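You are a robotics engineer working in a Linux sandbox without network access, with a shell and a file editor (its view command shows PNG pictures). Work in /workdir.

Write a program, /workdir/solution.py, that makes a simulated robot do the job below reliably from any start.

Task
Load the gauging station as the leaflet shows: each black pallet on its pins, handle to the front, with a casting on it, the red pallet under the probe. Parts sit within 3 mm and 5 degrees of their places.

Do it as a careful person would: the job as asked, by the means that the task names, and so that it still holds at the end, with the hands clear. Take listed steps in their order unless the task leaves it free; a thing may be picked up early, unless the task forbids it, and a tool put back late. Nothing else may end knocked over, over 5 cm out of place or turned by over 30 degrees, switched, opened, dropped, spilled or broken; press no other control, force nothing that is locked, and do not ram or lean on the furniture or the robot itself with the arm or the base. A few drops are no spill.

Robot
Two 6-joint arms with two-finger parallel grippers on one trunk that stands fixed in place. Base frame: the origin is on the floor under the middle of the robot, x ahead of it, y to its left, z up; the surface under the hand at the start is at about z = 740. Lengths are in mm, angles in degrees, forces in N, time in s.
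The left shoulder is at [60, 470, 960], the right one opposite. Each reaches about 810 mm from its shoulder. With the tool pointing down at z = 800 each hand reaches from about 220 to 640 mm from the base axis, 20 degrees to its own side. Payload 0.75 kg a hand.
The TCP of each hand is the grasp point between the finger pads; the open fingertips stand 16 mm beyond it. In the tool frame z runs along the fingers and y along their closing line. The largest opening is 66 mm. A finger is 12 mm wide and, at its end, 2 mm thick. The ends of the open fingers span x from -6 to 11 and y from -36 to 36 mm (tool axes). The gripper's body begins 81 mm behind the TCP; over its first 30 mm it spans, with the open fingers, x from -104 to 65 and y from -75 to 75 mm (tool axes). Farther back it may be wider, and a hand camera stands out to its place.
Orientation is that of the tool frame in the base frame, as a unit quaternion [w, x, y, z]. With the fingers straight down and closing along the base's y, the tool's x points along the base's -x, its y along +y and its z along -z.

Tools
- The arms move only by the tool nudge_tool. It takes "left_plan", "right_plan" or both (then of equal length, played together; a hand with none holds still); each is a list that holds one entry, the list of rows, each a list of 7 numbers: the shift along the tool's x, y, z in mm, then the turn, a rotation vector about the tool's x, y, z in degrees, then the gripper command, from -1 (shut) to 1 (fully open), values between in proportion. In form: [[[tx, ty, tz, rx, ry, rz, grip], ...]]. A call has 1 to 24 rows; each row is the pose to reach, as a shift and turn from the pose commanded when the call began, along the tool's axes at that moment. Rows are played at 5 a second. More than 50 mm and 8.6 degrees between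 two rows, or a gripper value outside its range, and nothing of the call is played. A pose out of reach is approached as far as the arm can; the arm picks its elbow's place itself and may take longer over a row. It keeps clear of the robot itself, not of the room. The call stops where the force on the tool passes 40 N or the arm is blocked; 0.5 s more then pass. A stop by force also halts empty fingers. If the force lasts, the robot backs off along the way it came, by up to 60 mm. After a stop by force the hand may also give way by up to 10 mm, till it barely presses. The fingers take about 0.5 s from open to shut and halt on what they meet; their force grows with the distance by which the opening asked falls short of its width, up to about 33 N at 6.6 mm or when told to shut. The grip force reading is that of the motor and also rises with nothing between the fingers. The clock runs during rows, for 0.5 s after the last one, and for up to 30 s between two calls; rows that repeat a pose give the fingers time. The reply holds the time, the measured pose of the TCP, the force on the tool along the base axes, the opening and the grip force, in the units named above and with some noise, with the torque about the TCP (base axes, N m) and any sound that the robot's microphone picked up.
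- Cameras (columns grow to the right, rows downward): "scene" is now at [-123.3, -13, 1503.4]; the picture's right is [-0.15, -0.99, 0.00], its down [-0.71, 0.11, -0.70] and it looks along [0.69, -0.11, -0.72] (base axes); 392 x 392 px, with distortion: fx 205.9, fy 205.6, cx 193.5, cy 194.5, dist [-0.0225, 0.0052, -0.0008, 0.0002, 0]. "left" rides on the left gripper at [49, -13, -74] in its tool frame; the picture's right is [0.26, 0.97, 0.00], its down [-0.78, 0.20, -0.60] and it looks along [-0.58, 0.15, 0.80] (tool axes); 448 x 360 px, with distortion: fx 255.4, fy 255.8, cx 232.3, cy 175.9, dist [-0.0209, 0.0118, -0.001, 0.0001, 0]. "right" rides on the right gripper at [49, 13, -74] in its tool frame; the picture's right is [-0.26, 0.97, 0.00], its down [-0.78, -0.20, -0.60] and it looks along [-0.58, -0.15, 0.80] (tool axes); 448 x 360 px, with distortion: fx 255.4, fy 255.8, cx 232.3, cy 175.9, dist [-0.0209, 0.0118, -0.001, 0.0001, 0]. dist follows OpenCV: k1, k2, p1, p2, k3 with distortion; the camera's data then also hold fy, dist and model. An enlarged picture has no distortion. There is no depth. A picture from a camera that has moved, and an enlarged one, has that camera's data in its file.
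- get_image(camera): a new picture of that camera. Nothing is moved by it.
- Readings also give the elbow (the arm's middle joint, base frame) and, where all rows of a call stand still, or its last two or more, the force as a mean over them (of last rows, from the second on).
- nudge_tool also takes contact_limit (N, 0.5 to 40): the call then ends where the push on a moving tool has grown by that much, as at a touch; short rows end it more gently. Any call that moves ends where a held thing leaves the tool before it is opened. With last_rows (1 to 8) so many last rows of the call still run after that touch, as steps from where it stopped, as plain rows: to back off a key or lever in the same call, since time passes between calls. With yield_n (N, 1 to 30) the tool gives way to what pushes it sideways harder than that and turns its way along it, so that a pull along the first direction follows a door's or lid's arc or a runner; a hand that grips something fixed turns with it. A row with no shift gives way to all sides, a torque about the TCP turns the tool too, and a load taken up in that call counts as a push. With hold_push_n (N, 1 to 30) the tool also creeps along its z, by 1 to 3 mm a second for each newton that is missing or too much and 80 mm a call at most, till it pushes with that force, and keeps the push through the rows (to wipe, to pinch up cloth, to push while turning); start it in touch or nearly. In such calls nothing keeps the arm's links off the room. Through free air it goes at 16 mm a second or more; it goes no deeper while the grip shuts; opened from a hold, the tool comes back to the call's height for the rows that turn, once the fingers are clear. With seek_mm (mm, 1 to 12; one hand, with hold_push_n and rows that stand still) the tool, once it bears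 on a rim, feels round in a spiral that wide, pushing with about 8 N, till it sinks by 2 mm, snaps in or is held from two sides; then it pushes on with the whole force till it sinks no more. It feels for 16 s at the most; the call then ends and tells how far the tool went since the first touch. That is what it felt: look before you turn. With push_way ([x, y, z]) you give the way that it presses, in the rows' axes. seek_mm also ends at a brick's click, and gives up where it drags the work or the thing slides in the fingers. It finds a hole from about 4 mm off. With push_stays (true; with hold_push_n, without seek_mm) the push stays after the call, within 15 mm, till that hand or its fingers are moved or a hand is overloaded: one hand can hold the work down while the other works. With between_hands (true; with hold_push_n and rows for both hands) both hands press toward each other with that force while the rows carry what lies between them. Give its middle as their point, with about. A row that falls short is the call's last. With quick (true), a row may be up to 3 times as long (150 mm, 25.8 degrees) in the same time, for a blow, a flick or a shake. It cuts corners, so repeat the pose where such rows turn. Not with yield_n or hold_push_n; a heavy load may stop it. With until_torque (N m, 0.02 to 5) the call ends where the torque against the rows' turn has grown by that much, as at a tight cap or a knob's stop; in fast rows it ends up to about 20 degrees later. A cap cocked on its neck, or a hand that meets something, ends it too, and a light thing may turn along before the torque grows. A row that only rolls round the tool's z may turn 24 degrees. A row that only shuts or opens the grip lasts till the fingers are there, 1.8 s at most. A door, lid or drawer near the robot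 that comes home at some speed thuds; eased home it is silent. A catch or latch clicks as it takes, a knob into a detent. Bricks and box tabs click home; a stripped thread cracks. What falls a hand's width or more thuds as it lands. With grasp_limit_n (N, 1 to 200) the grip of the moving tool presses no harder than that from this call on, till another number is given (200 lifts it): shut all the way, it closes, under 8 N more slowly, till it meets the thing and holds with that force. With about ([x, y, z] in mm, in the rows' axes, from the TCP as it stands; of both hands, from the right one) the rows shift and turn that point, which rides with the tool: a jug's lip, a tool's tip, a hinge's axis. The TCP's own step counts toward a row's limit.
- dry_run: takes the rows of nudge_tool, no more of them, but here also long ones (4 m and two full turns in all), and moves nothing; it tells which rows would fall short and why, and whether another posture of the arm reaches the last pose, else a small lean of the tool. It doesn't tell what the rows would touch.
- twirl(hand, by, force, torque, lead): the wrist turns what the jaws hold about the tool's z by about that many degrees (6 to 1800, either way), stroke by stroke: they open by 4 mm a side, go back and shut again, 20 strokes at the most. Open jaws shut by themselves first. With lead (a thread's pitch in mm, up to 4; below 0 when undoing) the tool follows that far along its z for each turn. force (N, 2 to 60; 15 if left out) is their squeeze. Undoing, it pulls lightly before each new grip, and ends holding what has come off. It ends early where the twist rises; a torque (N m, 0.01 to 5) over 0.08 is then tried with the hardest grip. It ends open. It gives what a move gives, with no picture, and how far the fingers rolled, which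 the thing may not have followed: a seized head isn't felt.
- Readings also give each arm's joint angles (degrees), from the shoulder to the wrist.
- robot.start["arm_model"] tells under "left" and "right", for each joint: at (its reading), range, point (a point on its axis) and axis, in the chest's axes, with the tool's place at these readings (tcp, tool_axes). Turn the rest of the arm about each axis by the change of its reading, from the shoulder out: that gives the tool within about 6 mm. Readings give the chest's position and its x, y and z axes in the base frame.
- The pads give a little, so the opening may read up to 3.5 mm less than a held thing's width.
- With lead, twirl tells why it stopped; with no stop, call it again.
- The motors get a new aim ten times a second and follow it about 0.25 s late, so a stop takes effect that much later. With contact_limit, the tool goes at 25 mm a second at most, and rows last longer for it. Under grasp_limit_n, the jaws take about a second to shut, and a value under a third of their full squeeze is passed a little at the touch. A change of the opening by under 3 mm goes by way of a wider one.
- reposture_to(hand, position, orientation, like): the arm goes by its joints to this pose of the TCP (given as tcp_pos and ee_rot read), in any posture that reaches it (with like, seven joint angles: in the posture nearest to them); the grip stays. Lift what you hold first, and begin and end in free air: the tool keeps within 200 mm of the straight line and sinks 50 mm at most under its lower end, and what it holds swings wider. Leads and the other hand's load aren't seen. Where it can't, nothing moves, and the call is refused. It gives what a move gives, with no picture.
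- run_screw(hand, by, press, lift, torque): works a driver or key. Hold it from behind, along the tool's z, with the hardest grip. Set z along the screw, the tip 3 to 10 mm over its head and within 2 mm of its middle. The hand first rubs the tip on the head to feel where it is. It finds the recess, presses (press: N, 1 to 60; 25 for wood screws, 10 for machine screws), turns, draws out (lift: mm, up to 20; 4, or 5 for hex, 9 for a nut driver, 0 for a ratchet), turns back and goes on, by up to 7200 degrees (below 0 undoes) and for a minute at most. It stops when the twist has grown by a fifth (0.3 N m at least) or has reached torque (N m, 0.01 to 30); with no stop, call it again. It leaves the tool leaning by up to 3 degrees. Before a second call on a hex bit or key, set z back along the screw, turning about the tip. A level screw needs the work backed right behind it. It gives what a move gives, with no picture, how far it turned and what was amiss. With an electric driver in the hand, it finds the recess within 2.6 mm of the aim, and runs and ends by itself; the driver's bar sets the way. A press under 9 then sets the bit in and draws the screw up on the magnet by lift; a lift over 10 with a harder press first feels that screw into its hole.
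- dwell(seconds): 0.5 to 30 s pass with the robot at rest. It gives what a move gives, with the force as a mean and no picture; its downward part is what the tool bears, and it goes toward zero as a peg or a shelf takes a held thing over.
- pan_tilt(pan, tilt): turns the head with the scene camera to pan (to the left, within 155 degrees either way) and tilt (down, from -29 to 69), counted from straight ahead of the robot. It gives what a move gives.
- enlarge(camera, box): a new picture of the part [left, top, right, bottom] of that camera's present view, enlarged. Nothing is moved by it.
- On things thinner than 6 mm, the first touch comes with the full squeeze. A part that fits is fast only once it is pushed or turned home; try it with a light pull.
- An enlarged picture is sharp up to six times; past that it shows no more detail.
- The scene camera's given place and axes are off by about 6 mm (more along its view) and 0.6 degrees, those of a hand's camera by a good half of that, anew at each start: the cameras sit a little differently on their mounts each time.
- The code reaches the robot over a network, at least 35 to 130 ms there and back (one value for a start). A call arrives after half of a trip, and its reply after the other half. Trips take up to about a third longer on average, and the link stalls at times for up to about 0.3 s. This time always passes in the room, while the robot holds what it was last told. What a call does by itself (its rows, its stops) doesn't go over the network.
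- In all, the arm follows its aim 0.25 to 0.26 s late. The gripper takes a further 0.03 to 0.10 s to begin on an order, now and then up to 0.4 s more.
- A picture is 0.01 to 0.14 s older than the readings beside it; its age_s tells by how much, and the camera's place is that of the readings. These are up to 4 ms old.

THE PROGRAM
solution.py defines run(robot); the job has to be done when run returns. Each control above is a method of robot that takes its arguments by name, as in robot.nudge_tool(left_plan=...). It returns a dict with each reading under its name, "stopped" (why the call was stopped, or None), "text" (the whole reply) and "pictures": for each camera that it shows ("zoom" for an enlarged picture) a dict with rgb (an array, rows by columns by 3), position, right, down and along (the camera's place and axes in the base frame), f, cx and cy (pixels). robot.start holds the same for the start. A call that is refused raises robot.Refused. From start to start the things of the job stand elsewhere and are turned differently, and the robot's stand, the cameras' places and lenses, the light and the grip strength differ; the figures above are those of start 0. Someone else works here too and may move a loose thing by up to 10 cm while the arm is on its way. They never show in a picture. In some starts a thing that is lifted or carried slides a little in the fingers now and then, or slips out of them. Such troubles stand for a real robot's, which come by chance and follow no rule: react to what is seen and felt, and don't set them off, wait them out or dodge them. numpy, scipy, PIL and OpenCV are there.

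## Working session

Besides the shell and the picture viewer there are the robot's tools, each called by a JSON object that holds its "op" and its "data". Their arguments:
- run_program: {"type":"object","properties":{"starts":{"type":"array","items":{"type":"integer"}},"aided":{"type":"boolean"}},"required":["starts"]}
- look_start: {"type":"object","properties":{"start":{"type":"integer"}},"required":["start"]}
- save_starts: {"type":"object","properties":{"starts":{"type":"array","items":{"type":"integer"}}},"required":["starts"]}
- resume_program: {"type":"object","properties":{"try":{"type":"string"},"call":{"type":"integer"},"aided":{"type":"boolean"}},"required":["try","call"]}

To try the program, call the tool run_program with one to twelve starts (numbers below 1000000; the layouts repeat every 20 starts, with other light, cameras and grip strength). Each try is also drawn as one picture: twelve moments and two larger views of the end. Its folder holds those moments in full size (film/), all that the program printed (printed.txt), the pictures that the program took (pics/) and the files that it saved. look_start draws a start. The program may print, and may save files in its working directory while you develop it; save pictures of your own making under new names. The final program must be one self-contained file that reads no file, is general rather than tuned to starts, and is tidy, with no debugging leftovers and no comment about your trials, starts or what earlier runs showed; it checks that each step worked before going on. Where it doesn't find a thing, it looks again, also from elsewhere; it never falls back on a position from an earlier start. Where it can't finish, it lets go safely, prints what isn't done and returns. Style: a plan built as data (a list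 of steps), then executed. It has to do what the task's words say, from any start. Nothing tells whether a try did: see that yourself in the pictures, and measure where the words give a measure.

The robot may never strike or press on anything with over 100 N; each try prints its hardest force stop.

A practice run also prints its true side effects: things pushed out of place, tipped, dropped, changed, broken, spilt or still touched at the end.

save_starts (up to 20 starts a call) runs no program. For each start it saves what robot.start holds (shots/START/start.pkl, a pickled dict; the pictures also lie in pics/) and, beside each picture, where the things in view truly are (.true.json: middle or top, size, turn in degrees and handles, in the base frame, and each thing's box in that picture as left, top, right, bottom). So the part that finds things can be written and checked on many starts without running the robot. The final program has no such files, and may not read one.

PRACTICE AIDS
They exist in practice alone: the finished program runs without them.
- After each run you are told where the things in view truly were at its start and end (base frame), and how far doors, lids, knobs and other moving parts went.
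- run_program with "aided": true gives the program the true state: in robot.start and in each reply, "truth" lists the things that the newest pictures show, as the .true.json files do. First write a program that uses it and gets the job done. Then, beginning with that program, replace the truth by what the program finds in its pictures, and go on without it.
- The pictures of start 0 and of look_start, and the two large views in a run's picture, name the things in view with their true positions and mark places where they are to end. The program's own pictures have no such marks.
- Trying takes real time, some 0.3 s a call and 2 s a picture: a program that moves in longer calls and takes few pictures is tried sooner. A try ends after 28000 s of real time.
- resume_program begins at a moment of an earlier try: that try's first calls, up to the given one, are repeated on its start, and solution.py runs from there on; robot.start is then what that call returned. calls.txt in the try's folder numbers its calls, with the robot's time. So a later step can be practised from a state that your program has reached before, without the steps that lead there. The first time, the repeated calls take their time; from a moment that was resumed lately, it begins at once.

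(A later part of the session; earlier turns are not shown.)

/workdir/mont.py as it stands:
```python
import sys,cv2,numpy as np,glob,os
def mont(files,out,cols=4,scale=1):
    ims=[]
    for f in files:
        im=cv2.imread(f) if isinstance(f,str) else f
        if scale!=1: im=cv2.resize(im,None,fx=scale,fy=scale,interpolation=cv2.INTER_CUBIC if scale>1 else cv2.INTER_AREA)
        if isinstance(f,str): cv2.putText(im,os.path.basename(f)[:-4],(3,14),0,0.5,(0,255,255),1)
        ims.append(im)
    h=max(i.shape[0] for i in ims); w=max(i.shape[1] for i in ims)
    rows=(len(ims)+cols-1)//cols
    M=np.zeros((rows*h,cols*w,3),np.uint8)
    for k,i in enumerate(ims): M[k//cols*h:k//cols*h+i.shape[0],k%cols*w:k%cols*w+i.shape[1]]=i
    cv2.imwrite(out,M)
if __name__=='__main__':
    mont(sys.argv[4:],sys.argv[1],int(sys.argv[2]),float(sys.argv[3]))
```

```bash
cd /workdir && cat src/h_cell.py src/z_run.py
```

```text
# ---------------------------------------------------------------- the work

PATCH = Shape([arc(0, 0, 10, radius, DARK, count=50) for radius in (30, 70, 110)])  # a patch of the table to look at


def is_home(thing, seat, camera, tilt=3.5):
    """Whether a part is on its seat: not beside it, and not up on the pins or the spigot.

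    A picture tells less along the line of sight than across it."""
    off, sight = inv(seat) @ thing.pose, apply(inv(seat), camera[:3, 3])
    along, across = abs(off[:3, 3] @ sight) / norm(sight), norm(np.cross(off[:3, 3], sight)) / norm(sight)
    limits = 5, 2.2, 0.4 * HANDLING[thing.kind].entry, tilt, 3.5
    return np.less((along, across, off[2, 3], tilt_of(off), abs(yaw_of(off))), limits).all()


class Cell:
    """The two hands and the moves that load the station."""

    def __init__(self, robot, plan):
        self.plan, self.layout = plan, Layout(robot)
        self.hands = [Hand(robot, "left"), Hand(robot, "right")]
        self.shifts = []  # how far the hands were seen to be from their readings
        self.blamed = []  # hands and places that have failed
        self.relayed = np.zeros(3)  # where a part was last set down on its way

    def steps_left(self):
        return [step for step in self.plan if step not in self.layout.seated]

    def other(self, hand):
        return self.hands[hand is self.hands[0]]

    def obstacles(self, hand):
        return self.layout.besides(hand.load, self.other(hand).load) + self.other(hand).parts()

    def failures(self, hand, place, distance=15, angle=14):
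        """How often it has failed near this place."""
        return sum(hand is each and np.less(gap(place, there), (distance, angle)).all() for each, there in self.blamed)

    # ---- getting about

    def prepare(self):
        for hand in self.hands:
            hand.go(hand.rest, 40)
            hand.reposture(hand.rest)
            hand.calibrate()
        self.layout.find_station()

    def trust_readings(self, hand):
        """Take a hand to be off its readings by no more than is usual."""
        hand.shift, hand.twist = np.median(self.shifts or [np.zeros(3)], axis=0), np.eye(3)

    def travel(self, hand, goal, path=None):
        things = self.obstacles(hand)
        path = path or hand.load and route(hand, hand.place, goal, things, True) or route(hand, hand.place, goal, things)
        if not path:
            raise Trouble(f"the {hand.name} hand has no free way", hand, goal)
        arrived = hand.follow([hand.reading(place) for place in path])
        self.check_grip(hand)
        if not arrived:
            raise Trouble(f"the {hand.name} hand didn't get to its place", hand, goal)

    def park(self, hand):
        for _ in range(4):
            try:
                if gap(hand.pose, hand.rest)[0] > 30:
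                    self.travel(hand, shifted(hand.rest, *hand.shift))
                break
            except Trouble as trouble:
                print(trouble)
                hand.move(raised(hand, hand.place, hand.place[2, 3] + 40), 8, free=False)
        self.trust_readings(hand)
        if hand.opening != FULL_OPENING:
            hand.grip(FULL_OPENING)
        hand.reposture(hand.rest)

    def post(self, hand, centre, scenes, obstacles):
        """Bring a hand to where its camera sees the scenes well; false if there is no such place."""
        places = itertools.islice(lookouts(hand, centre, scenes, obstacles), 60)
        for place in sorted(places, key=lambda place: self.failures(hand, place, 70, 180))[:15]:
            path = route(hand, hand.place, place, self.obstacles(hand))
            if path:
                self.travel(hand, place, path)
                return True
        return False

    # ---- knowing where the things are

    def survey(self):
        """Look at the whole table from the head, then with a hand's camera while a part is missing."""
        layout = self.layout
        layout.review()
        for centre in layout.hiding_places():
            if any(map(layout.lacks, PARTS)):
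                self.look_round(centre)
        layout.confirm_steps()
        note('things', ' '.join(t.kind[0] + '*' * (t in layout.seated.values()) + '?' * bool(t in layout.loose() and is_askew(t)) for t in layout.things))  # DBG

    def look_round(self, centre):
        layout, hand = self.layout, min(self.hands, key=lambda each: norm(each.shoulder - centre))
        try:
            if self.post(hand, centre, [([Thing("patch", frame(centre), PATCH)], layout.things)], self.obstacles(hand)):
                view = hand.look()
                with contextlib.suppress(Trouble):
                    hand.sight([view], layout.landmarks(), layout.besides(*layout.landmarks()), frame(centre), 45)
                view.pose = hand.camera
                layout.search(view, hand.parts()[1:2])
                debug('round', view, [(t.shape, inv(view.pose) @ t.pose) for t in layout.things])  # DBG
        except Trouble as trouble:
            print(trouble)
        self.park(hand)

    # ---- one part from one place to another

    def choose(self, thing, takes, to_seat):
        """The best of the takes, with a hold to leave the part: on its seat if it may go there, or else on the table."""
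        layout, things = self.layout, self.layout.besides(thing)
        seat = layout.seat_of(next(step for step in self.steps_left() if step.kind == thing.kind))
        x, z = HANDLING[thing.kind].approach[0]
        leaves = holds(self.hands, thing.kind, seat, [seat[:3, :3] @ (x, 0, z)], things if to_seat else things[:1], True)
        for group in (takes, leaves):
            scores = np.array([hold.score * 0.4 ** self.failures(hold.hand, hold.place) for hold in group])
            for hold, score in zip(group, scores):
                hold.raw = score  # DBG
                hold.score = score / scores.max()
        moves = direct_moves(takes, leaves) if to_seat else []
        if max((move[0] for move in moves), default=0) < 0.45:
            moves += [(0.6 * score, take, leave) for score, take, leave in relay_moves(thing, takes, leaves, things)]
        for score, take, leave in sorted(moves, key=lambda move: -move[0])[:10]:
            laden = copy.copy(take.hand)
            laden.carry(thing, take.grip)
            if route(laden, take.hover, leave.hover, things + self.other(take.hand).parts(), True):
                note('move', thing.kind, laden.name, round(score, 2), 'raw', round(take.raw, 2), 'grip z', take.grip.pose[:3, 2], 'at', take.grip.pose[0, 3].round(), 'seat' if leave.seating else leave.pose[:2, 3], 'from', six(thing.pose))  # DBG
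                return take, leave
        return None

    def approach(self, thing, hold):
        """Bring the open fingers round a part, as the hand's own camera sees it."""
        hand, layout = hold.hand, self.layout
        self.travel(hand, standoff(hold.place, LOOK_DISTANCES[0]))
        for distance, reach in zip(LOOK_DISTANCES, (45, 10)):
            if distance < LOOK_DISTANCES[0]:
                hand.move(standoff(hold.place, distance))
            before = hand.place
            try:
                hand.sight([hand.look()], [thing], layout.besides(thing), thing.pose, reach)
                if gap(before, hand.place)[0] > 0.8 * reach or norm(rotvec(hand.twist)) > 14:
                    thing.pose, hand.place = before @ inv(hand.place) @ thing.pose, before
                    raise Trouble(f"the {NOUNS[thing.kind]} isn't where it was seen")
            except Trouble as trouble:
                layout.doubted.append(thing)
                raise Trouble(str(trouble), hand, hold.place)
        if not is_askew(thing):
            self.shifts.append(hand.shift)
            self.trust_readings(self.other(hand))
        if not hand.can_reach(hand.reading(hold.place)):
            raise Trouble(f"the {hand.name} hand can't reach the {NOUNS[thing.kind]} that way", hand, hold.place)
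        hand.grip(hold.grip.opening)
        hand.move(standoff(hold.place, 8), 8)
        for _ in range(3):
            hand.move(hold.place, 4, free=False)
            note('   at grip', six(inv(hold.pose) @ hand.place @ hand_hold(hold)))  # DBG
            if gap(hand.place, hold.place)[0] < 2.5:
                break
        if gap(hand.place, hold.place)[0] > 4.5:
            raise Trouble(f"the {hand.name} hand doesn't get round the {NOUNS[thing.kind]}", hand, hold.place)

    def take(self, thing, hold):
        hand, (low, high) = hold.hand, hold.grip.width
        thing.pose = hold.pose
        self.approach(thing, hold)
        hand.grip(0)
        note('   width', hand.width)  # DBG
        hand.carry(thing, hold.grip)
        start = hand.place
        if not low < hand.width < high:
            self.release(hand)
            raise Trouble(f"the fingers don't close rightly on the {NOUNS[thing.kind]}", hand, hold.place)
        if not self.lift(hand, hold.way):
            hand.move(start, 6, free=False)
            self.release(hand)
            raise Trouble(f"the {NOUNS[thing.kind]} doesn't come free", hand, hold.place)

    def lift(self, hand, way):
        start = hand.place
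        risen = all(hand.move(shifted(start, *shift), 8) for shift in way)
        self.check_grip(hand)
        return risen

    def check_grip(self, hand):
        """If the load has slipped out, it is to be looked for beneath the hand."""
        thing = hand.load
        if thing and hand.width < 6:
            thing.pose = hand.place @ hand.hold
            note('LOST at', six(thing.pose), 'width', hand.width)  # DBG
            thing.pose = shifted(thing.pose, z=-fall(thing, self.layout.besides(thing)))
            self.layout.doubted.append(thing)
            hand.carry(None)
            raise Trouble(f"the {NOUNS[thing.kind]} has slipped out of the fingers")

    def release(self, hand):
        hand.load.pose = hand.place @ hand.hold
        hand.carry(None)
        hand.grip(hand.grasp.opening)
        hand.move(standoff(hand.place, LOOK_DISTANCES[0]), 8)

    def set_down(self, hold):
        hand, thing = hold.hand, hold.hand.load
        self.travel(hand, hold.hover)
        hand.move(shifted(hold.place, z=8), 8)
        self.check_grip(hand)
        hand.move(shifted(hold.place, z=-3), 3, free=False)
        self.release(hand)
        thing.pose, self.relayed = hold.pose, hold.pose[:3, 3]

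    # ---- seating a part, while the other hand watches

    def post_watcher(self, hold):
        hand, layout = hold.hand, self.layout
        ends, others = [hand.parts(), hand.parts(hold.place)], layout.besides(hand.load)
        scenes = [(parts[-1:], others + parts[:-1]) for parts in ends]
        scenes.append((layout.landmarks(), layout.besides(hand.load, *layout.landmarks()) + ends[0]))
        centre = np.mean([parts[-1].pose[:3, 3] for parts in ends], axis=0)
        obstacles = others + ends[0] + ends[1] + hand.parts(standoff(hold.place, LOOK_DISTANCES[0]))
        if not self.post(self.other(hand), centre, scenes, obstacles):
            raise Trouble("there is no place to watch from", hand, hold.place)

    def tie(self, hand, seat):
        """Tell the watching hand's place from the station, and the carrying hand's from its load."""
        watcher, landmarks = self.other(hand), self.layout.landmarks()
        others, view = self.layout.besides(hand.load, *landmarks), watcher.look()
        watcher.sight([view], landmarks, others + hand.parts(), seat, 45)
        self.watch(hand, 30)
        close = watcher.zoom(apply(seat, box(-60, 60, -50, 50, -22, 0)))
        watcher.sight([close, view], landmarks, others + hand.parts(), seat, 5)

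    def watch(self, hand, reach=15):
        """Tell a hand's place from where the other one sees its load."""
        watcher, (*parts, carried) = self.other(hand), hand.parts()
        hand.place = watcher.seek(carried, self.layout.besides(hand.load) + parts, reach) @ inv(hand.hold)
        if norm(rotvec(hand.twist)) > 16:
            raise Trouble(f"the {NOUNS[carried.kind]} has turned in the fingers")

    def post_and_tie(self, hold):
        hand, watcher = hold.hand, self.other(hold.hand)
        for _ in range(3):
            self.post_watcher(hold)
            places = hand.place, watcher.place
            try:
                return self.tie(hand, hold.pose)
            except Trouble as trouble:
                print(trouble)
                note('RETRY', trouble)  # DBG
                hand.place, watcher.place = places
                self.check_grip(hand)
                self.blamed.append((watcher, watcher.place))
        raise Trouble(f"the {NOUNS[hand.load.kind]} can't be watched going in", hand, hold.place)

    def insert(self, hold):
        """Lower the load onto its pins or spigot, setting it right as the other hand sees it."""
        hand, seat, kind = hold.hand, hold.pose, hold.hand.load.kind
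        entry, approach = HANDLING[kind].entry, HANDLING[kind].approach

        def offset():
            self.check_grip(hand)
            self.watch(hand)
            note('   LOAD', six(inv(seat) @ hand.place @ hand.hold), 'shift', hand.shift, 'twist', rotvec(hand.twist))  # DBG
            return inv(seat) @ hand.place @ hand.hold

        def bring(x, z, pace=6, **options):
            hand.move(seat @ frame((x, 0, z)) @ inv(hand.hold), pace, **options)
            return offset()

        def wiggle():
            circle = [(1.5 * np.cos(angle), 1.5 * np.sin(angle), -3) for angle in np.radians(np.arange(0, 720, 60))]
            hand.follow([hand.reading(seat @ frame(spot) @ inv(hand.hold)) for spot in circle + [(0, 0, -3)]], free=False)
            return offset()

        for x, z in approach:
            off = bring(x, z)
        for _ in range(12):
            if norm(off[:2, 3]) < 1.6 and norm(rotvec(off)) < 2 and off[2, 3] > entry - 1:
                off = bring(0, -2, 3, free=False)
                if 0.3 * entry < off[2, 3] < entry + 1:
                    off = wiggle()
                if is_home(hand.parts()[-1], seat, self.other(hand).camera, HANDLING[kind].play):
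                    return
            off = bring(*approach[-1], 4)
        raise Trouble(f"the {NOUNS[kind]} doesn't go in", hand, hold.place)

    def seat(self, step, hold):
        hand, watcher, thing = hold.hand, self.other(hold.hand), hold.hand.load
        self.travel(hand, hold.hover)
        self.post_and_tie(hold)
        self.insert(hold)
        self.release(hand)
        thing.pose = watcher.seek(thing, self.layout.besides(thing) + hand.parts(), 15)
        note('   FINAL', six(inv(hold.pose) @ thing.pose))  # DBG
        if not is_home(thing, hold.pose, watcher.camera):
            raise Trouble(f"the {NOUNS[thing.kind]} doesn't sit right")
        thing.pose, self.layout.seated[step] = hold.pose, thing
        self.park(watcher)

    def advance(self, step):
        """One move toward a step. Parts that lie askew come first, from the top down; then the fitting ones."""
        layout = self.layout
        askew = sorted(filter(is_askew, layout.loose()), key=lambda thing: -thing.points[:, 2].mean())
        fitting = [thing for thing in layout.loose() if thing.kind == step.kind and thing not in askew]
        for thing in askew + sorted(fitting, key=lambda thing: (norm(thing.pose[:3, 3] - self.relayed) > 30, thing.pose[1, 3])):
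            things, seated = layout.besides(thing), Thing(step.kind, layout.seat_of(step))
            to_seat = thing.kind == step.kind and apart(seated, [other for other in askew if other is not thing], 10) >= 10
            if to_seat or thing in askew:
                move = self.choose(thing, holds(self.hands, thing.kind, thing.pose, way_out(thing, things), things, False), to_seat)
                if move:
                    take, leave = move
                    self.take(thing, take)
                    if leave.seating:
                        self.seat(step, leave)
                    else:
                        self.set_down(leave)
                    return self.park(take.hand)
        raise Stuck(f"no {NOUNS[step.kind]} can be brought to its seat")

    # ---- after a mishap

    def put_away(self, hand):
        """Set the load on a free spot; failing that, lower it onto what lies beneath."""
        thing, things = hand.load, self.layout.besides(hand.load)
        try:
            self.lift(hand, way_out(hand.parts()[-1], things))
            thing.pose = hand.place @ hand.hold
            move = self.choose(thing, [Hold(hand, hand.grasp, thing.pose, [(0, 0, 0)])], False)
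            if move:
                self.set_down(move[1])
        except Trouble as trouble:
            print(trouble)
        if hand.load:
            hand.move(shifted(hand.place, z=-fall(hand.parts()[-1], things) - 2), 4, free=False)
            self.release(hand)

    def recover(self, trouble):
        """Put down what is still held, and get both hands out of the way."""
        if trouble.blame:
            self.blamed.append(trouble.blame)
        for hand in sorted(self.hands, key=lambda each: each.load is not None):
            if hand.load:
                self.put_away(hand)
            elif gap(hand.pose, hand.rest)[0] > 30 and clearance(hand, hand.place, self.obstacles(hand)) < MARGIN:
                hand.move(standoff(hand.place, 40), 8)
            self.park(hand)


# ---------------------------------------------------------------- the plan

# As on the leaflet: the black pallets, then a casting on each, then the red pallet.
PLAN = [Step("black", 2), Step("black", 1), Step("black", 0),
        Step("casting", 2), Step("casting", 1), Step("casting", 0),
        Step("red", 3)]
MOST_MOVES = 40


def run(robot):
    cell = Cell(robot, PLAN)
    try:
        cell.prepare()
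        cell.survey()
        for _ in range(MOST_MOVES):
            if not cell.steps_left():
                break
            step = cell.steps_left()[0]
            note('=====', step, round(time.time() - T0), 'call', robot.calls)  # DBG
            try:
                cell.advance(step)
            except Trouble as trouble:
                print(f"For the {step}: {trouble}.")
                note('TROUBLE', trouble)  # DBG
                cell.recover(trouble)
            cell.survey()
    except Stuck as reason:
        print(f"Giving up: {reason}.")
    for step in cell.steps_left():
        print(f"Not done: {step}.")
    if not cell.steps_left():
        print("The station is loaded.")
    note(round(time.time() - T0), round(time.process_time()))  # DBG
```

```bash
cd /workdir && cat dbg.py inject.py summ.sh devv.py seeks.py g6.py g7.py par.sh; ls runs | tail -20
```

```text
# ---- development only
import os, pickle, time
T0=time.time(); LOG=[]; MOVES=[]; CALLS=[]
np.set_printoptions(precision=2,suppress=True,linewidth=200)
_N=[0]
def _draw(view,items,k=1.5):
    im=cv2.resize(np.clip(view.rgb[...,::-1],0,255).astype(np.uint8),None,fx=k,fy=k,interpolation=cv2.INTER_CUBIC)
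    for it in items:
        shape,pose=it[:2]; screens=it[2] if len(it)>2 else ()
        e,px,n=edge_image(view,visible_edges(shape,pose,screens),pose)
        if not len(e): continue
        m,s=nearest_steps(view,e,px,n,2)
        for u,nn,mm,ss in zip(px,n,m,s):
            t=np.array([nn[1],-nn[0]])*1.2
            cv2.line(im,tuple((((u-t+.5)*k-.5)*16).round().astype(int)),tuple((((u+t+.5)*k-.5)*16).round().astype(int)),(0,255,0) if ss>0.008 and abs(mm)<1.3 else (255,0,255),1,cv2.LINE_AA,4)
    return im
def debug(name,view,items,*fits,k=1.5):
    _N[0]+=1
    im=_draw(view,items,k); txt=f'{_N[0]} {name} '+' '.join(f'{f.share:.2f}/{f.count}' for f in fits)
    cv2.putText(im,txt,(4,16),0,.55,(0,0,0),3); cv2.putText(im,txt,(4,16),0,.55,(0,255,255),1)
    cv2.imwrite(f'd{_N[0]:03d}.jpg',im); note(txt)
_LOG=open('dbg.txt','w')
def note(*a): print(*a,file=_LOG,flush=True)
def six(T): return np.concatenate([T[:3,3],rotvec(T)])

SEEKS=[]; _SH={}
def keep_seek(views,kind,expected,screens,reach,best,shape):
    for sh,_,_ in screens: _SH[id(sh)]=[h.points for h in sh.hulls]
    SEEKS.append(dict(n=_N[0],edges=shape.edges.astype(np.float32) if kind not in SHAPES else None,views=[(v.pose[:3,3],v.f,v.centre) for v in views],kind=kind,expected=expected,screens=[(id(s),p,m) for s,p,m in screens],reach=reach,pose=best.pose,share=best.share,count=best.count))
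class _Counting:
    def __init__(self, robot): self._r=robot; self.calls=0; self.start=robot.start; self.Refused=robot.Refused
    def __getattr__(self, name):
        f=getattr(self._r,name)
        def g(**k):
            self.calls+=1
            r=f(**k); CALLS.append((self.calls,name,k,{a:b for a,b in r.items() if a!='pictures'}))
            if r.get('stopped') or 'as far as the arm can' in r['text']: note('STOP call',self.calls,r['text'][:420].replace('\n',' | '))
            return r
        return g
if 'run' in globals():
    _run=run
    def run(robot):
        try: return _run(_Counting(robot))
        finally: pickle.dump(CALLS, open('calls.pkl', 'wb')); pickle.dump((LOG,MOVES), open('log.pkl', 'wb')); pickle.dump((SEEKS,_SH), open('seeks.pkl', 'wb'))
def hand_hold(hold): return inv(hold.grip.pose)

# development only: let loads fall on the way, to practise the recovery
_travel=Cell.travel; _rng=np.random.default_rng(); _drops=[0]
def travel(self, hand, goal, path=None):
    if hand.load and _drops[0]<DROPS and hand.load.kind in KINDS and _rng.random()<CHANCE:
        things=self.obstacles(hand); path=route(hand,hand.place,goal,things,True) or route(hand,hand.place,goal,things)
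        if path:
            _drops[0]+=1; k=max(1,int(len(path)*_rng.uniform(.35,1.05)))
            hand.follow([hand.reading(p) for p in path[:k]]); note('INJECT',hand.load.kind,k,len(path),'call',hand.robot.calls)
            hand.grip(66); hand.grip(0); self.check_grip(hand)
    return _travel(self,hand,goal,path)
Cell.travel=travel
DROPS,KINDS,CHANCE=4,PARTS,0.45
#!/bin/bash
# summ.sh run-number: troubles and moves of each try
for d in runs/$1_start*; do echo "## $d $(tail -n1 $d/dbg.txt)"; grep "FINAL\|INJECT\|TROUBLE\|RETRY\|LOST\|STOP\|^move\|?" $d/dbg.txt | cut -c1-${2:-170}; done
import json,glob,pickle,os,time
def note(*a): pass
def debug(*a,**k): pass
def keep_seek(*a): pass
LOG=[]; MOVES=[]
for f in sorted(glob.glob('/workdir/src/[a-y]_*.py')): exec(compile(open(f).read(),f,'exec'))
from dev import load,mont
from explib import q2R
np.set_printoptions(precision=2,suppress=True,linewidth=200)
def draw(view,items,k=2):
    im=cv2.resize(np.clip(view.rgb[...,::-1],0,255).astype(np.uint8),None,fx=k,fy=k,interpolation=cv2.INTER_CUBIC)
    for it in items:
        shape,pose=it[:2]; screens=it[2] if len(it)>2 else ()
        e,px,n=edge_image(view,visible_edges(shape,pose,screens),pose)
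        if not len(e): continue
        m,s=nearest_steps(view,e,px,n,2)
        for u,nn,mm,ss in zip(px,n,m,s):
            t=np.array([nn[1],-nn[0]])*1.2
            cv2.line(im,tuple((((u-t+.5)*k-.5)*16).round().astype(int)),tuple((((u+t+.5)*k-.5)*16).round().astype(int)),(0,255,0) if ss>0.008 and abs(mm)<1.3 else (255,0,255),1,cv2.LINE_AA,4)
    return im
def six(T): return np.concatenate([T[:3,3],rotvec(T)])
from devv import *
def seeks(run,kind=None):
    SK,SH=pickle.load(open(f'{run}/seeks.pkl','rb'))
    shapes={k:Shape(solids=v) for k,v in SH.items()}
    js={f:json.load(open(f)) for f in sorted(glob.glob(f'{run}/pics/*.json')) if 'true' not in f}
    out=[]
    for s in SK:
        if kind and s['kind']!=kind: continue
        vs=[]
        for pos,f,c in s['views']:
            m=[k for k,j in js.items() if abs(j['f']-f[0])<1e-3 and norm(np.array(j['position'])-pos)<1e-3 and abs(j['cx']-c[0])<1e-3]
            if m: vs.append(View(load(m[0][:-5]+'.png')))
        if len(vs)==len(s['views']):
            s=dict(s,views=vs,screens=[(shapes[i],p,m) for i,p,m in s['screens']],run=run); out.append(s)
    return out
from devv import *
import sys
def truth(s): return json.load(open(f'shots/{s}/pics/000_scene.true.json'))
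class Rb:
    def pan_tilt(self,**k): pass
G=globals(); import devv
for s in map(int,sys.argv[1:]):
    t0=time.time()
    devv.scene_view=lambda robot: mosaic([load(f'survey/{s}/pics/{n:03d}') for n in (3,10,4,5,6,7,8,9)],700,np.array([-.85,-.55]),np.array([.85,.34]))
    L=Layout(Rb()); L.find_station(); L.review(); T=truth(s)['things']; line=f'{s}: {time.time()-t0:.0f}s eye {L.eye[:3,3].round()}'
    for x in L.things:
        kind=x.kind; name={'black':'small pallet','red':'small master pallet','casting':'small casting'}.get(kind)
        c=apply(x.pose,{'black':[-24,0,0],'red':[-24,0,0]}.get(kind,[0,0,0]))
        C=[t for t in T if t['name']==name]; e=''
        if C:
            b=min(C,key=lambda t:norm(t['centre'][:2]-c[:2])); e=f" {c[0]-b['centre'][0]:.0f},{c[1]-b['centre'][1]:.0f},{wrap(yaw_of(x.pose)-b['yaw']-90,60 if kind=='casting' else 360):.0f} z{x.raw[2,3]-740:.0f} t{tilt_of(x.raw):.0f}{'ASKEW' if is_askew(x) else ''}"
        line+=f' {kind[0]}[{x.fit.share*100:.0f}{e}]'
    print(line, 'LACK' if len(L.things)<10 else '',flush=True)
    pickle.dump([(x.kind,x.pose) for x in L.things],open(f'survey/{s}/found2.pkl','wb'))
from devv import *
import sys
class Rb:
    start=pickle.load(open('shots/0/start.pkl','rb'))
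def nm(h): 
    z=h.grip.pose[:3,2]; return f"{h.hand.name[0]}{h.grip.pose[0,3]:.0f}/{np.degrees(np.arcsin(z[1] if abs(z[1])>.01 else z[0])):.0f}{'L' if h.grip.width[0]==58.5 else ''}"
PLAN=[Step(k,n) for k,n in [('black',2),('black',1),('black',0),('casting',2),('casting',1),('casting',0),('red',3)]]
def sim(s):
    C=Cell(Rb,PLAN); L=C.layout; L.things=[Thing(k,p) for k,p in pickle.load(open(f'survey/{s}/found2.pkl','rb'))]; C.o=[]
    def travel(hand,goal,path=None):
        th=C.obstacles(hand)
        path=path or hand.load and route(hand,hand.place,goal,th,True) or route(hand,hand.place,goal,th)
        if not path: raise Trouble('NOROUTE')
        hand.pose=goal
    def take(t,a):
        h=a.hand; t.pose=a.pose; travel(h,standoff(a.place,80)); h.pose=a.hover; h.carry(t,a.grip); h.width=np.mean(a.grip.width); C.o.append(f'{t.kind[0]} {nm(a)}:{a.raw:.2f}')
    def leave(b):
        h=b.hand; h.load.pose=b.pose; h.carry(None); h.width=b.grip.opening; h.pose=standoff(b.place,80)
    def set_down(b): travel(b.hand,b.hover); leave(b); C.o[-1]+=f'>{b.pose[:2,3].round().astype(int)}'
    def seat(step,b):
        h=b.hand; e=C.other(h); t=h.load; travel(h,b.hover); C.post_watcher(b); cam=e.camera; d=cam[:3,3]-b.pose[:3,3]
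        cnt=[e.in_view(e.place,outlines(p[-1:],L.besides(t)+p[:-1],cam)[:,:3]) for p in (h.parts(),h.parts(b.place))]
        M=L.landmarks(); pts=outlines(M,L.besides(t,*M)+h.parts(),cam)[:,:3]; cnt.append(e.in_view(e.place,pts[norm(pts-b.pose[:3,3],axis=1)<170]))
        C.o[-1]+=f"/{b.raw:.2f} e{norm(d):.0f}/{np.degrees(np.arcsin(d[2]/norm(d))):.0f}/{min(cnt)}"
        leave(b); L.seated[step]=t; park(e)
    def park(h): travel(h,h.rest); h.width=66
    C.travel,C.take,C.set_down,C.seat,C.park=travel,take,set_down,seat,park
    for h in C.hands: h.pose=h.rest
    return C
if __name__=='__main__':
  for s in map(int,sys.argv[1:]):
    t0=time.time(); C=sim(s)
    try:
        for k in range(14):
            if C.steps_left(): C.advance(C.steps_left()[0])
    except (Trouble,Stuck) as e: C.o.append(f'!!{e}')
    print(s,f'{time.time()-t0:.0f}s',' | '.join(C.o),flush=True)
#!/bin/bash
# par.sh script.py : all 20 layouts on two processors
export OMP_NUM_THREADS=1 OPENBLAS_NUM_THREADS=1
python3 $1 0 1 2 3 4 5 6 7 8 9 > a.txt 2>&1 & python3 $1 10 11 12 13 14 15 16 17 18 19 > b.txt 2>&1; wait; cat a.txt b.txt
046_start112
046_start113
047_start104
047_start109
047_start112
048_start104
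048_start109
048_start112
049_start200
049_start202
049_start203
049_start206
049_start210
049_start217
050_start201
050_start205
050_start207
050_start208
050_start211
050_start214
```

```bash
cd /workdir && ./summ.sh 050 220; ls runs/050_start208 | head -80; tail -40 runs/050_start208/dbg.txt
```

```text
## runs/050_start201 1714 700
move black right 0.5 raw 0.92 grip z [-0.    0.34 -0.94] at -69.0 [ 299.58 -587.32] from [ 244.6  -423.73  740.      0.      0.     91.32]
INJECT black 11 27 call 28
LOST at [ 264.43 -526.43  779.      0.38   -0.6    91.82] width 0.0
TROUBLE the black pallet has slipped out of the fingers
move black right 0.58 raw 0.55 grip z [ 0.  0. -1.] at -69.0 seat from [ 262.82 -519.06  740.      0.      0.     85.02]
INJECT black 46 83 call 54
LOST at [ 226.47 -281.05  870.3    -0.26   -0.35   85.16] width 0.0
TROUBLE the black pallet has slipped out of the fingers
things s l t r b b c c c b?
move black left 0.33 raw 0.96 grip z [ 0.   -0.17 -0.98] at -69.0 [298.21 102.68] from [259.77 105.96 740.     0.     0.   -72.61]
TROUBLE the fingers don't close rightly on the black pallet
things s l t r b b c c c b?
move black left 0.23 raw 0.92 grip z [-0.   -0.34 -0.94] at -69.0 [298.27  72.68] from [260.35 105.53 740.51  -0.02  -0.14 -72.71]
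INJECT black 7 8 call 109
LOST at [295.26  73.01 779.07  -0.28  -0.15 -79.94] width 0.1
TROUBLE the black pallet has slipped out of the fingers
things s l t r b c c c b? b
move black left 0.34 raw 1.0 grip z [ 0.  0. -1.] at -69.0 [298.21 102.68] from [295.26  73.01 740.07  -0.28  -0.15 -79.94]
INJECT black 65 63 call 136
LOST at [297.12 103.21 777.71  -0.06  -0.06  80.19] width 0.0
TROUBLE the black pallet has slipped out of the fingers
things s l t r b c c c b? b
move black right 0.59 raw 0.58 grip z [-0.   -0.17 -0.98] at -69.0 seat from [294.93 108.57 740.     0.     0.    81.13]
   FINAL [-0.02 -0.32  0.14 -0.34 -0.06 -0.06]
things s l t r b c c c b? b*
move black left 0.54 raw 0.84 grip z [-0.   -0.34 -0.94] at -69.0 seat from [ 410.34  193.91  740.     -0.     -0.   -118.02]
   FINAL [ 0.4  -0.45  0.08  0.1  -0.05 -0.01]
things s l t r b* c c b? b* c
## runs/050_start205 656 120
move black right 0.63 raw 0.91 grip z [ 0.  0. -1.] at -69.0 seat from [ 315.24 -310.02  740.      0.      0.    109.01]
   FINAL [-0.39  0.71  1.59 -0.11  0.2   0.24]
move black left 0.99 raw 1.0 grip z [ 0.  0. -1.] at -69.0 seat from [493.61 327.94 740.    -0.    -0.   -94.91]
STOP call 67 clock: 148.5 | left_tcp_pos: [502.2, 396.2, 815.5] | left_ee_rot: [0.021, 0.053, 0.998, -0.011] | left_force: [1.1, 0.1, 0.8] | left_ft_torque: [0.01, 0.05, 0.0] | left_width: 0.0 | left_finger_force: 14.2 |
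LOST at [497.18 326.2  783.84   0.42  -0.9  -94.55] width 0.0
TROUBLE the black pallet has slipped out of the fingers
move black left 0.99 raw 1.0 grip z [ 0.  0. -1.] at -69.0 seat from [493.69 330.77 740.    -0.    -0.   -94.68]
   FINAL [ 0.06 -0.84  0.74  0.19  0.07  0.58]
move black left 0.96 raw 0.96 grip z [-0.   -0.17 -0.98] at -69.0 seat from [287.61 342.65 740.     0.     0.   -88.48]
   FINAL [ 0.65 -0.65  0.38 -0.1   0.37 -0.03]
move casting right 0.88 raw 0.36 grip z [-0.34  0.   -0.94] at 6.0 seat from [266.29 -54.75 744.     0.     0.   -27.43]
   FINAL [ 0.16 -0.29  0.17  0.04  0.18  0.57]
move casting left 1.07 raw 0.95 grip z [ 0.17  0.   -0.98] at 1.0 seat from [293.2   51.65 744.     0.     0.   -22.84]
   FINAL [ 1.17  0.13 -0.87 -0.33 -0.09  0.71]
move casting left 1.09 raw 0.98 grip z [ 0.  0. -1.] at 3.0 seat from [288.02 151.54 744.     0.     0.    12.42]
   FINAL [ 1.62  0.45 -1.37 -0.54 -0.21 -0.36]
move red right 0.48 raw 0.63 grip z [ 0.29 -0.17 -0.94] at -73.0 seat from [ 524.94 -341.11  740.      0.      0.     -1.87]
   FINAL [-0.48 -0.27 -0.07  0.32  0.18 -0.07]
## runs/050_start207 1009 202
move black right 0.57 raw 0.55 grip z [ 0.  0. -1.] at -69.0 seat from [ 282.44 -338.88  740.      0.      0.     88.3 ]
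INJECT black 16 46 call 29
LOST at [ 292.98 -211.    830.39    0.34    0.03   88.76] width 0.0
TROUBLE the black pallet has slipped out of the fingers
things s l t r b b c c c b?
move black right 1.0 raw 0.93 grip z [ 0.  0. -1.] at -69.0 seat from [ 292.98 -211.    764.39    0.34    0.03   88.76]
   FINAL [ 0.47 -0.04  0.41 -0.18 -0.   -0.23]
move black left 0.96 raw 0.92 grip z [ 0.   -0.34 -0.94] at -69.0 seat from [253.1  154.76 740.     0.     0.   -80.91]
INJECT black 17 31 call 93
LOST at [332.77  27.9  846.23  -0.09  -0.4  -35.86] width 0.0
TROUBLE the black pallet has slipped out of the fingers
things s l t r b c c c b* b?
move black left 0.96 raw 0.92 grip z [ 0.   -0.34 -0.94] at -69.0 seat from [330.82  40.2  754.23 -11.61  -5.06 -42.95]
   FINAL [ 0.52 -0.75  0.3   0.58 -0.36 -0.18]
move black left 0.98 raw 1.0 grip z [ 0.  0. -1.] at -69.0 seat from [ 430.27  280.73  740.     -0.     -0.   -110.91]
   FINAL [ 0.19 -1.04  0.44  0.09 -0.3  -0.03]
move casting right 1.1 raw 0.9 grip z [ 0.  0. -1.] at 3.0 seat from [ 293.17 -208.7   744.      0.      0.     -3.62]
   FINAL [-0.16 -0.13 -0.93 -0.1   0.   -0.1 ]
move casting right 0.42 raw 0.98 grip z [ 0.  0. -1.] at 3.0 [ 422.45 -528.6 ] from [ 280.76 -114.71  744.      0.      0.    -20.64]
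move casting right 0.91 raw 0.9 grip z [-0.34  0.   -0.94] at 6.0 seat from [ 422.45 -528.6   740.      0.      0.    -20.  ]
   FINAL [-0.02 -0.11  0.28  0.18 -0.34  0.92]
move casting left 0.83 raw 0.78 grip z [ 0.17  0.   -0.98] at 1.0 seat from [276.04 -19.7  744.     0.     0.    22.48]
INJECT casting 21 21 call 308
LOST at [459.79  92.18 868.72   0.06  -0.02   0.16] width 0.0
TROUBLE the casting has slipped out of the fingers
things s l t r b* c* c* b* b* c?
move casting left 0.59 raw 0.21 grip z [-0.5   0.   -0.87] at 7.0 seat from [447.79 117.24 840.26 -67.93 -39.3    7.5 ]
TROUBLE the fingers don't close rightly on the casting
things s l t r b* c* c* b* b* c?
move casting left 0.68 raw 0.38 grip z [ 0.5   0.   -0.87] at -2.0 seat from [462.75  83.85 831.01  34.81   4.77   5.47]
   FINAL [ 0.03 -0.69  0.06 -0.03 -0.03 -0.09]
move red right 0.53 raw 1.0 grip z [ 0.  0. -1.] at -69.0 [ 481.98 -438.29] from [ 471.84 -431.9   740.      0.      0.    -23.26]
move red right 0.76 raw 0.7 grip z [ 0.29  0.   -0.96] at -73.0 seat from [ 481.98 -438.29  740.      0.      0.     80.  ]
INJECT red 4 7 call 439
LOST at [ 474.04 -388.58  789.48   -0.2    -0.57   85.98] width 0.0
TROUBLE the red pallet has slipped out of the fingers
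move red right 0.77 raw 0.7 grip z [ 0.29  0.   -0.96] at -73.0 seat from [ 474.04 -388.58  741.48   -0.2    -0.57   85.98]
   FINAL [-0.29 -0.73 -0.36  0.08  0.16 -0.29]
## runs/050_start208 546 276
move black right 0.64 raw 0.62 grip z [ 0.29  0.   -0.96] at -73.0 seat from [ 374.87 -377.58  740.      0.      0.     77.1 ]
STOP call 27 clock: 51.2 | left_tcp_pos: [330.4, 479.9, 1097.5] | left_ee_rot: [-0.005, 0.0, 1.0, 0.0] | left_force: [-1.6, -0.3, -0.6] | left_ft_torque: [0.04, -0.09, 0.0] | left_width: 66.1 | left_finger_force: 0.1 | l
LOST at [ 381.64 -378.68  780.74   -0.35   -0.62   76.6 ] width 0.0
TROUBLE the black pallet has slipped out of the fingers
move black right 0.63 raw 0.63 grip z [ 0.29  0.   -0.96] at -73.0 seat from [ 379.12 -376.06  740.      0.      0.     77.02]
STOP call 47 clock: 91.4 | left_tcp_pos: [330.5, 479.6, 1096.8] | left_ee_rot: [-0.006, -0.001, 1.0, 0.0] | left_force: [-1.6, -0.5, -0.7] | left_ft_torque: [0.01, -0.01, -0.03] | left_width: 66.1 | left_finger_force: 0.
LOST at [ 380.18 -376.02  775.95    0.31   -0.15   76.85] width 0.0
TROUBLE the black pallet has slipped out of the fingers
move black right 0.58 raw 0.59 grip z [ 0.29  0.   -0.96] at -73.0 seat from [ 381.35 -356.54  740.      0.      0.     77.06]
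INJECT black 53 55 call 70
LOST at [560.21 -62.78 842.28  -0.12   0.12   1.42] width 0.0
TROUBLE the black pallet has slipped out of the fingers
things s l t r b b c c c b?
move black right 0.79 raw 0.58 grip z [ 0.29  0.17 -0.94] at -73.0 seat from [560.14 -73.8  806.39   8.41  -1.23  -0.63]
STOP call 101 clock: 270.2 | left_tcp_pos: [330.6, 479.6, 1096.5] | left_ee_rot: [-0.007, -0.001, 1.0, 0.001] | left_force: [0.4, 0.0, 0.3] | left_ft_torque: [0.02, -0.01, 0.03] | left_width: 66.1 | left_finger_force: 0.
LOST at [562.9  -68.52 859.84   9.4   -2.72  -0.32] width 0.0
TROUBLE the black pallet has slipped out of the fingers
things s l t r b b c c c b?
## runs/050_start211 180 56
move black right 0.51 raw 1.0 grip z [ 0.  0. -1.] at -69.0 [ 295.14 -279.99] from [ 284.58 -207.02  740.      0.      0.    117.65]
INJECT black 9 23 call 29
LOST at [ 281.27 -218.91  798.5     0.26    0.42  133.42] width 0.0
TROUBLE the black pallet has slipped out of the fingers
move black right 0.48 raw 0.7 grip z [ 0.29  0.   -0.96] at -73.0 seat from [ 281.27 -218.91  741.5     0.26    0.42  133.42]
INJECT black 82 81 call 57
LOST at [457.12  19.03 843.94  -0.05  -0.24  -0.18] width 0.2
TROUBLE the black pallet has slipped out of the fingers
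things s l t r b b c c c b?
## runs/050_start214 862 144
move black right 0.94 raw 1.0 grip z [ 0.  0. -1.] at -69.0 seat from [ 365.9  -402.67  740.      0.      0.     93.9 ]
   FINAL [ 0.6   0.4   0.62 -0.1   0.07  0.16]
move black left 0.37 raw 0.96 grip z [ 0.    0.17 -0.98] at -69.0 [548.28 235.79] from [ 552.12  231.94  740.     -0.     -0.   -110.45]
move black left 0.73 raw 0.84 grip z [-0.   -0.64 -0.77] at -69.0 seat from [548.28 235.79 740.     0.     0.     0.  ]
   FINAL [-0.53 -0.44 -0.48  0.13 -0.32 -0.2 ]
move black left 0.93 raw 0.92 grip z [-0.   -0.34 -0.94] at -69.0 seat from [372.54 239.09 740.     0.     0.   -83.87]
   FINAL [ 0.48 -0.28  0.5   0.16 -0.31  0.03]
move casting right 1.04 raw 0.9 grip z [-0.34  0.   -0.94] at 6.0 seat from [ 394.09 -238.69  744.      0.      0.     26.  ]
INJECT casting 18 34 call 176
LOST at [ 436.13 -167.94  873.67   -0.29   -0.82  158.19] width 0.1
TROUBLE the casting has slipped out of the fingers
things s l t r b* b* b* c c c?
move casting right 0.9 raw 0.41 grip z [-0.64  0.   -0.77] at 8.0 seat from [ 436.13 -167.94  753.67   -0.29   -0.82  158.19]
TROUBLE the casting has turned in the fingers
move casting right 0.45 raw 1.0 grip z [-0.64  0.   -0.77] at 8.0 [ 399.09 -364.41] from [ 558.58 -124.99  864.74   23.75    0.36  178.01]
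STOP call 226 clock: 501.3 | left_tcp_pos: [329.6, 479.9, 1097.7] | left_ee_rot: [-0.004, -0.002, 1.0, 0.001] | left_force: [1.6, 0.4, 0.0] | left_ft_torque: [-0.02, 0.07, 0.01] | left_width: 65.9 | left_finger_force: 0.
STOP call 227 clock: 503.9 | left_tcp_pos: [329.5, 480.0, 1097.6] | left_ee_rot: [-0.004, -0.002, 1.0, 0.001] | left_force: [0.9, 0.8, 0.2] | left_ft_torque: [0.0, 0.07, -0.02] | left_width: 65.9 | left_finger_force: 0.0
move casting right 0.91 raw 0.9 grip z [ 0.34  0.   -0.94] at -1.0 seat from [ 410.6  -342.38  744.      0.      0.     22.11]
   FINAL [ 0.45 -0.61 -0.46  0.07  0.02  0.28]
move casting right 0.77 raw 0.85 grip z [ 0.5   0.   -0.87] at -2.0 seat from [ 388.99 -134.24  744.      0.      0.    -27.12]
   FINAL [ 0.43  0.11  0.51  0.41 -0.36  0.15]
move casting left 0.91 raw 0.58 grip z [ 0.5   0.   -0.87] at -2.0 seat from [394.74 -39.14 744.     0.     0.    16.08]
   FINAL [ 0.07  0.09 -0.57  0.2   0.16  0.31]
move red right 0.53 raw 0.55 grip z [ 0.29  0.   -0.96] at -73.0 seat from [ 559.03 -473.12  740.      0.      0.    -32.01]
TROUBLE the right hand doesn't see the red pallet
move red right 0.54 raw 1.0 grip z [ 0.  0. -1.] at -69.0 [ 489.25 -484.29] from [ 477.75 -495.29  740.      0.      0.    -22.66]
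INJECT red 17 24 call 388
LOST at [ 499.02 -480.43  778.14    0.26   -0.06   43.45] width 0.0
TROUBLE the red pallet has slipped out of the fingers
move red right 0.63 raw 0.6 grip z [ 0.29  0.   -0.96] at -73.0 seat from [ 495.67 -478.64  740.      0.      0.     43.2 ]
   FINAL [-0.26 -0.68 -1.2   0.11  0.15 -0.07]
calls.pkl
calls.txt
d001.jpg
d002.jpg
d003.jpg
d004.jpg
d005.jpg
d006.jpg
d007.jpg
d008.jpg
d009.jpg
d010.jpg
d011.jpg
d012.jpg
d013.jpg
d014.jpg
d015.jpg
dbg.txt
film
film.png
log.pkl
pics
printed.txt
seeks.pkl
solution.py
   find black 31 [(np.float64(0.66), 43), (np.float64(0.63), 39), (np.float64(0.85), 28), (np.float64(0.71), 25), (np.float64(0.69), 25)]
   find black 31 [(np.float64(0.58), 39), (np.float64(0.62), 36), (np.float64(0.41), 38), (np.float64(0.55), 26), (np.float64(0.47), 25)]
   find black 31 [(np.float64(0.82), 31), (np.float64(0.79), 31), (np.float64(0.78), 28), (np.float64(0.77), 27), (np.float64(0.77), 27)]
10 survey 
11 right sights station 0.50/92
check black 0.23 43 [1.9 2.1]
   find black 2 [(np.float64(0.29), 53), (np.float64(0.35), 29), (np.float64(0.25), 40), (np.float64(0.23), 21)]
   find black 31 [(np.float64(0.86), 178), (np.float64(0.41), 25), (np.float64(0.3), 28), (np.float64(0.37), 14), (np.float64(0.29), 10)]
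   found black [560.14 -73.8  806.39   8.41  -1.23  -0.63] 0.86 178 raw z 801.0 tilt 9.0
12 round 
things s l t r b b c c c b?
===== black pallet in the right nest 450 call 89
move black right 0.79 raw 0.58 grip z [ 0.29  0.17 -0.94] at -73.0 seat from [560.14 -73.8  806.39   8.41  -1.23  -0.63]
13 right sights black 0.82/143
   corr right q [ 42.1  28.1  83.2   1.5  43.  -48.3] shift [ 2.12 -3.16 -2.01] twist [-2.   -0.68 -1.06]
14 right sights black 0.86/139
   corr right q [ 42.   34.3  82.9   5.7  36.4 -52.1] shift [ 4.29 -5.85 -2.7 ] twist [-1.44 -0.53 -1.  ]
   at grip [ 0.59  1.32  3.08  0.23 -0.16 -0.11]
   at grip [ 0.82  0.94  1.53  0.02 -0.31  0.11]
   width 60.1
STOP call 101 clock: 270.2 | left_tcp_pos: [330.6, 479.6, 1096.5] | left_ee_rot: [-0.007, -0.001, 1.0, 0.001] | left_force: [0.4, 0.0, 0.3] | left_ft_torque: [0.02, -0.01, 0.03] | left_width: 66.1 | left_finger_force: 0.0 | left_joint angles: [-2.0, -15.9, 0.0, 99.9, -0.1, 96.9, -1.9] | left_elbow: [38.9, 470.9, 1263.6] | right_tcp_pos: [484.7, -66.2, 884.5] | right_ee_rot: [-0.244, 0.69, -0.682, -0.01] | right_force: [0.1, 0.0, 1.1] | right_ft_torque: [
LOST at [562.9  -68.52 859.84   9.4   -2.72  -0.32] width 0.0
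TROUBLE the black pallet has slipped out of the fingers
check leaflet 0.98 97 [2.9 0.4]
check tray 0.56 34 [3.5 0.9]
check red 0.93 179 [0.7 0.3]
check black 0.94 169 [0.2 0.2]
check black 0.91 178 [0.3 0.1]
check casting 0.99 131 [0.5 0.2]
check casting 0.98 130 [0.6 0.2]
check casting 0.97 128 [0.4 0.2]
check black 0.32 57 [2.7 1. ]
   find black 7 [(np.float64(0.36), 58), (np.float64(0.33), 58), (np.float64(0.39), 30), (np.float64(0.27), 38), (np.float64(0.29), 28)]
   find black 31 [(np.float64(0.41), 37), (np.float64(0.43), 24), (np.float64(0.4), 19), (np.float64(0.4), 14), (np.float64(0.27), 16)]
   find black 31 [(np.float64(0.85), 39), (np.float64(1.0), 29), (np.float64(0.87), 33), (np.float64(0.64), 32), (np.float64(0.63), 32)]
   found black [596.73 -88.6  783.75  87.35 -12.51 143.62] 0.85 39 raw z 770.0 tilt 63.0
15 survey 
things s l t r b b c c c b?
===== black pallet in the right nest 545 call 112
546 276
```

```bash
cd /workdir && ls runs/050_start208/pics | head -100 | tr '\n' ' '; cat runs/050_start208/printed.txt; cat h7.py; cat dev.py; tail -30 runs/050_start211/dbg.txt | cut -c1-200
```

```text
000_left.json 000_left.png 000_right.json 000_right.png 000_scene.json 000_scene.png 004_left.json 004_left.png 007_right.json 007_right.png 010_scene.json 010_scene.png 011_zoom.json 011_zoom.png 012_zoom.json 012_zoom.png 013_zoom.json 013_zoom.png 014_zoom.json 014_zoom.png 015_scene.json 015_scene.png 016_zoom.json 016_zoom.png 017_zoom.json 017_zoom.png 018_zoom.json 018_zoom.png 019_zoom.json 019_zoom.png 022_right.json 022_right.png 024_right.json 024_right.png 040_scene.json 040_scene.png 041_zoom.json 041_zoom.png 042_zoom.json 042_zoom.png 043_zoom.json 043_zoom.png 044_zoom.json 044_zoom.png 047_right.json 047_right.png 049_right.json 049_right.png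 065_scene.json 065_scene.png 066_zoom.json 066_zoom.png 067_zoom.json 067_zoom.png 068_zoom.json 068_zoom.png 069_zoom.json 069_zoom.png 072_right.json 072_right.png 074_right.json 074_right.png 097_scene.json 097_scene.png 098_zoom.json 098_zoom.png 099_zoom.json 099_zoom.png 100_zoom.json 100_zoom.png 101_zoom.json 101_zoom.png 105_right.json 105_right.png 113_right.json 113_right.png 115_right.json 115_right.png 131_scene.json 131_scene.png 132_zoom.json 132_zoom.png 133_zoom.json 133_zoom.png 134_zoom.json 134_zoom.png 135_zoom.json 135_zoom.png The right arm was stopped: stopped in row 12 (right hand): the held thing left the tool; the commanded pose is now the measured one
For the black pallet in the right nest: the black pallet has slipped out of the fingers.
The right arm was stopped: stopped in row 10 (right hand): the held thing left the tool; the commanded pose is now the measured one
For the black pallet in the right nest: the black pallet has slipped out of the fingers.
For the black pallet in the right nest: the black pallet has slipped out of the fingers.
The right arm was stopped: stopped in row 9 (right hand): the held thing left the tool; the commanded pose is now the measured one
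For the black pallet in the right nest: the black pallet has slipped out of the fingers.
Giving up: no black pallet can be brought to its seat.
Not done: black pallet in the right nest.
Not done: black pallet in the middle nest.
Not done: black pallet in the left nest.
Not done: casting in the right nest.
Not done: casting in the middle nest.
Not done: casting in the left nest.
Not done: red pallet under the probe.
import pickle,sys,glob,numpy as np
np.set_printoptions(precision=1,suppress=True,linewidth=200)
for run in sorted(sum([glob.glob(f'runs/{a}*') for a in sys.argv[1:]],[])):
    C=pickle.load(open(run+'/calls.pkl','rb'))
    for i,(n,name,k,r) in enumerate(C):
        if r.get('stopped') and 'left the tool' in r['stopped']:
            h='left' if 'left_plan' in k else 'right'; print('##',run,n,r['stopped'][:30])
            for n2,name2,k2,r2 in C[i-3:i+1]:
                if h+'_plan' not in k2: continue
                P=np.array(k2[h+'_plan'][0]); d=np.linalg.norm(np.diff(np.vstack([np.zeros(3),P[:,:3]]),axis=0),axis=1); a=np.linalg.norm(np.diff(np.vstack([np.zeros(3),P[:,3:6]]),axis=0),axis=1)
                print('  ',n2,'t',r2['clock'],'pos',np.array(r2[h+'_tcp_pos']),'w',r2[h+'_width'],'ff',r2[h+'_finger_force'],'F',np.array(r2[h+'_force']),'steps',d.round().astype(int),'turn',a.round().astype(int).max())
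import json,cv2,numpy as np,glob,pickle
from scipy.spatial.transform import Rotation as Rot
from mont import mont
np.set_printoptions(precision=2,suppress=True,linewidth=200)
def load(path):
    if not path.endswith('.png'): path=glob.glob(path+'*.png')[0]
    p=json.load(open(path[:-4]+'.json'))
    for k in ('position','right','down','along','dist'):
        if k in p: p[k]=np.array(p[k],float)
    p['rgb']=cv2.imread(path)[...,::-1].copy()
    return p
def proj(p,P):
    d=np.asarray(P,float)-p['position']; z=d@p['along']
    x=d@p['right']/z; y=d@p['down']/z
    if 'dist' in p:
        k1,k2,p1,p2,k3=p['dist']; r=x*x+y*y; g=1+r*(k1+r*(k2+r*k3))
        x,y=x*g+2*p1*x*y+p2*(r+2*x*x),y*g+p1*(r+2*y*y)+2*p2*x*y
    return np.stack([p['cx']+p['f']*x,p['cy']+p.get('fy',p['f'])*y],-1)
def hit(p,u,v,z):
    d=p['along']+p['right']*(u-p['cx'])/p['f']+p['down']*(v-p['cy'])/p.get('fy',p['f'])
    return p['position']+d*(z-p['position'][2])/d[2]
def plot(series,title='',w=330,h=210):
    im=np.full((h,w,3),255,np.uint8); lo=min(np.min(s) for s in series); hi=max(np.max(s) for s in series)+1e-6
    for s,c in zip(series,[(255,0,0),(0,0,255),(0,160,0),(0,0,0)]):
        p=np.column_stack([10+np.arange(len(s))*(w-20)/(len(s)-1),h-10-(np.array(s)-lo)/(hi-lo)*(h-30)]).round().astype(np.int32)
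        cv2.polylines(im,[p],False,c,1,cv2.LINE_AA)
        for u in p: cv2.circle(im,tuple(u),2,c,-1)
    cv2.putText(im,f'{title} {lo:.2f}..{hi:.2f}',(5,14),0,.45,(0,0,0),1); cv2.rectangle(im,(0,0),(w-1,h-1),(0,0,0)); return im
check black 0.92 177 [1.2 0.8]
4 survey 
things s l t r b b c c c b
===== black pallet in the right nest 67 call 41
move black right 0.48 raw 0.7 grip z [ 0.29  0.   -0.96] at -73.0 seat from [ 281.27 -218.91  741.5     0.26    0.42  133.42]
5 right sights black 0.93/164
   corr right q [ 26.7  14.9 116.1  19.6  55.7 151. ] shift [ -2.86 -14.04   0.57] twist [-1.53  1.41 -1.37]
6 right sights black 0.89/135
   corr right q [ 27.6  21.4 119.7  23.8  45.2 144.4] shift [ -3.58 -14.12   0.76] twist [-1.37  1.15 -1.2 ]
   at grip [-0.81 -0.25  0.62  0.12  0.13 -0.24]
   width 62.2
INJECT black 82 81 call 57
LOST at [457.12  19.03 843.94  -0.05  -0.24  -0.18] width 0.2
TROUBLE the black pallet has slipped out of the fingers
check leaflet 0.93 94 [1.7 1. ]
check tray 0.87 39 [0.7 0.1]
check red 0.96 190 [0.6 0.5]
check black 0.93 183 [0.7 0.7]
check black 0.92 149 [0.2 0.3]
check casting 1.0 132 [0.5 0.3]
check casting 1.0 132 [0.4 0.2]
check casting 0.98 130 [0.4 0.1]
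check black 0.29 53 [1.7 0.7]
   find black 7 [(np.float64(0.42), 63), (np.float64(0.5), 46), (np.float64(0.39), 57), (np.float64(0.39), 55), (np.float64(0.34), 63)]
   find black 31 [(np.float64(0.82), 37), (np.float64(0.81), 34), (np.float64(0.71), 36), (np.float64(0.79), 27), (np.float64(0.51), 40)]
   found black [382.83   4.61 783.48  -3.01  65.23  -1.17] 0.82 37 raw z 779.0 tilt 65.0
7 survey 
things s l t r b b c c c b?
===== black pallet in the right nest 179 call 70
180 56
```

```bash
cd /workdir && python3 mont.py view/m.png 2 0.8 runs/050_start208/d010.jpg runs/050_start208/d015.jpg $(ls runs/050_start211/d*.jpg | tail -1) $(ls runs/050_start201/d*.jpg | tail -30 | head -1)
```

```text
(no output)
```

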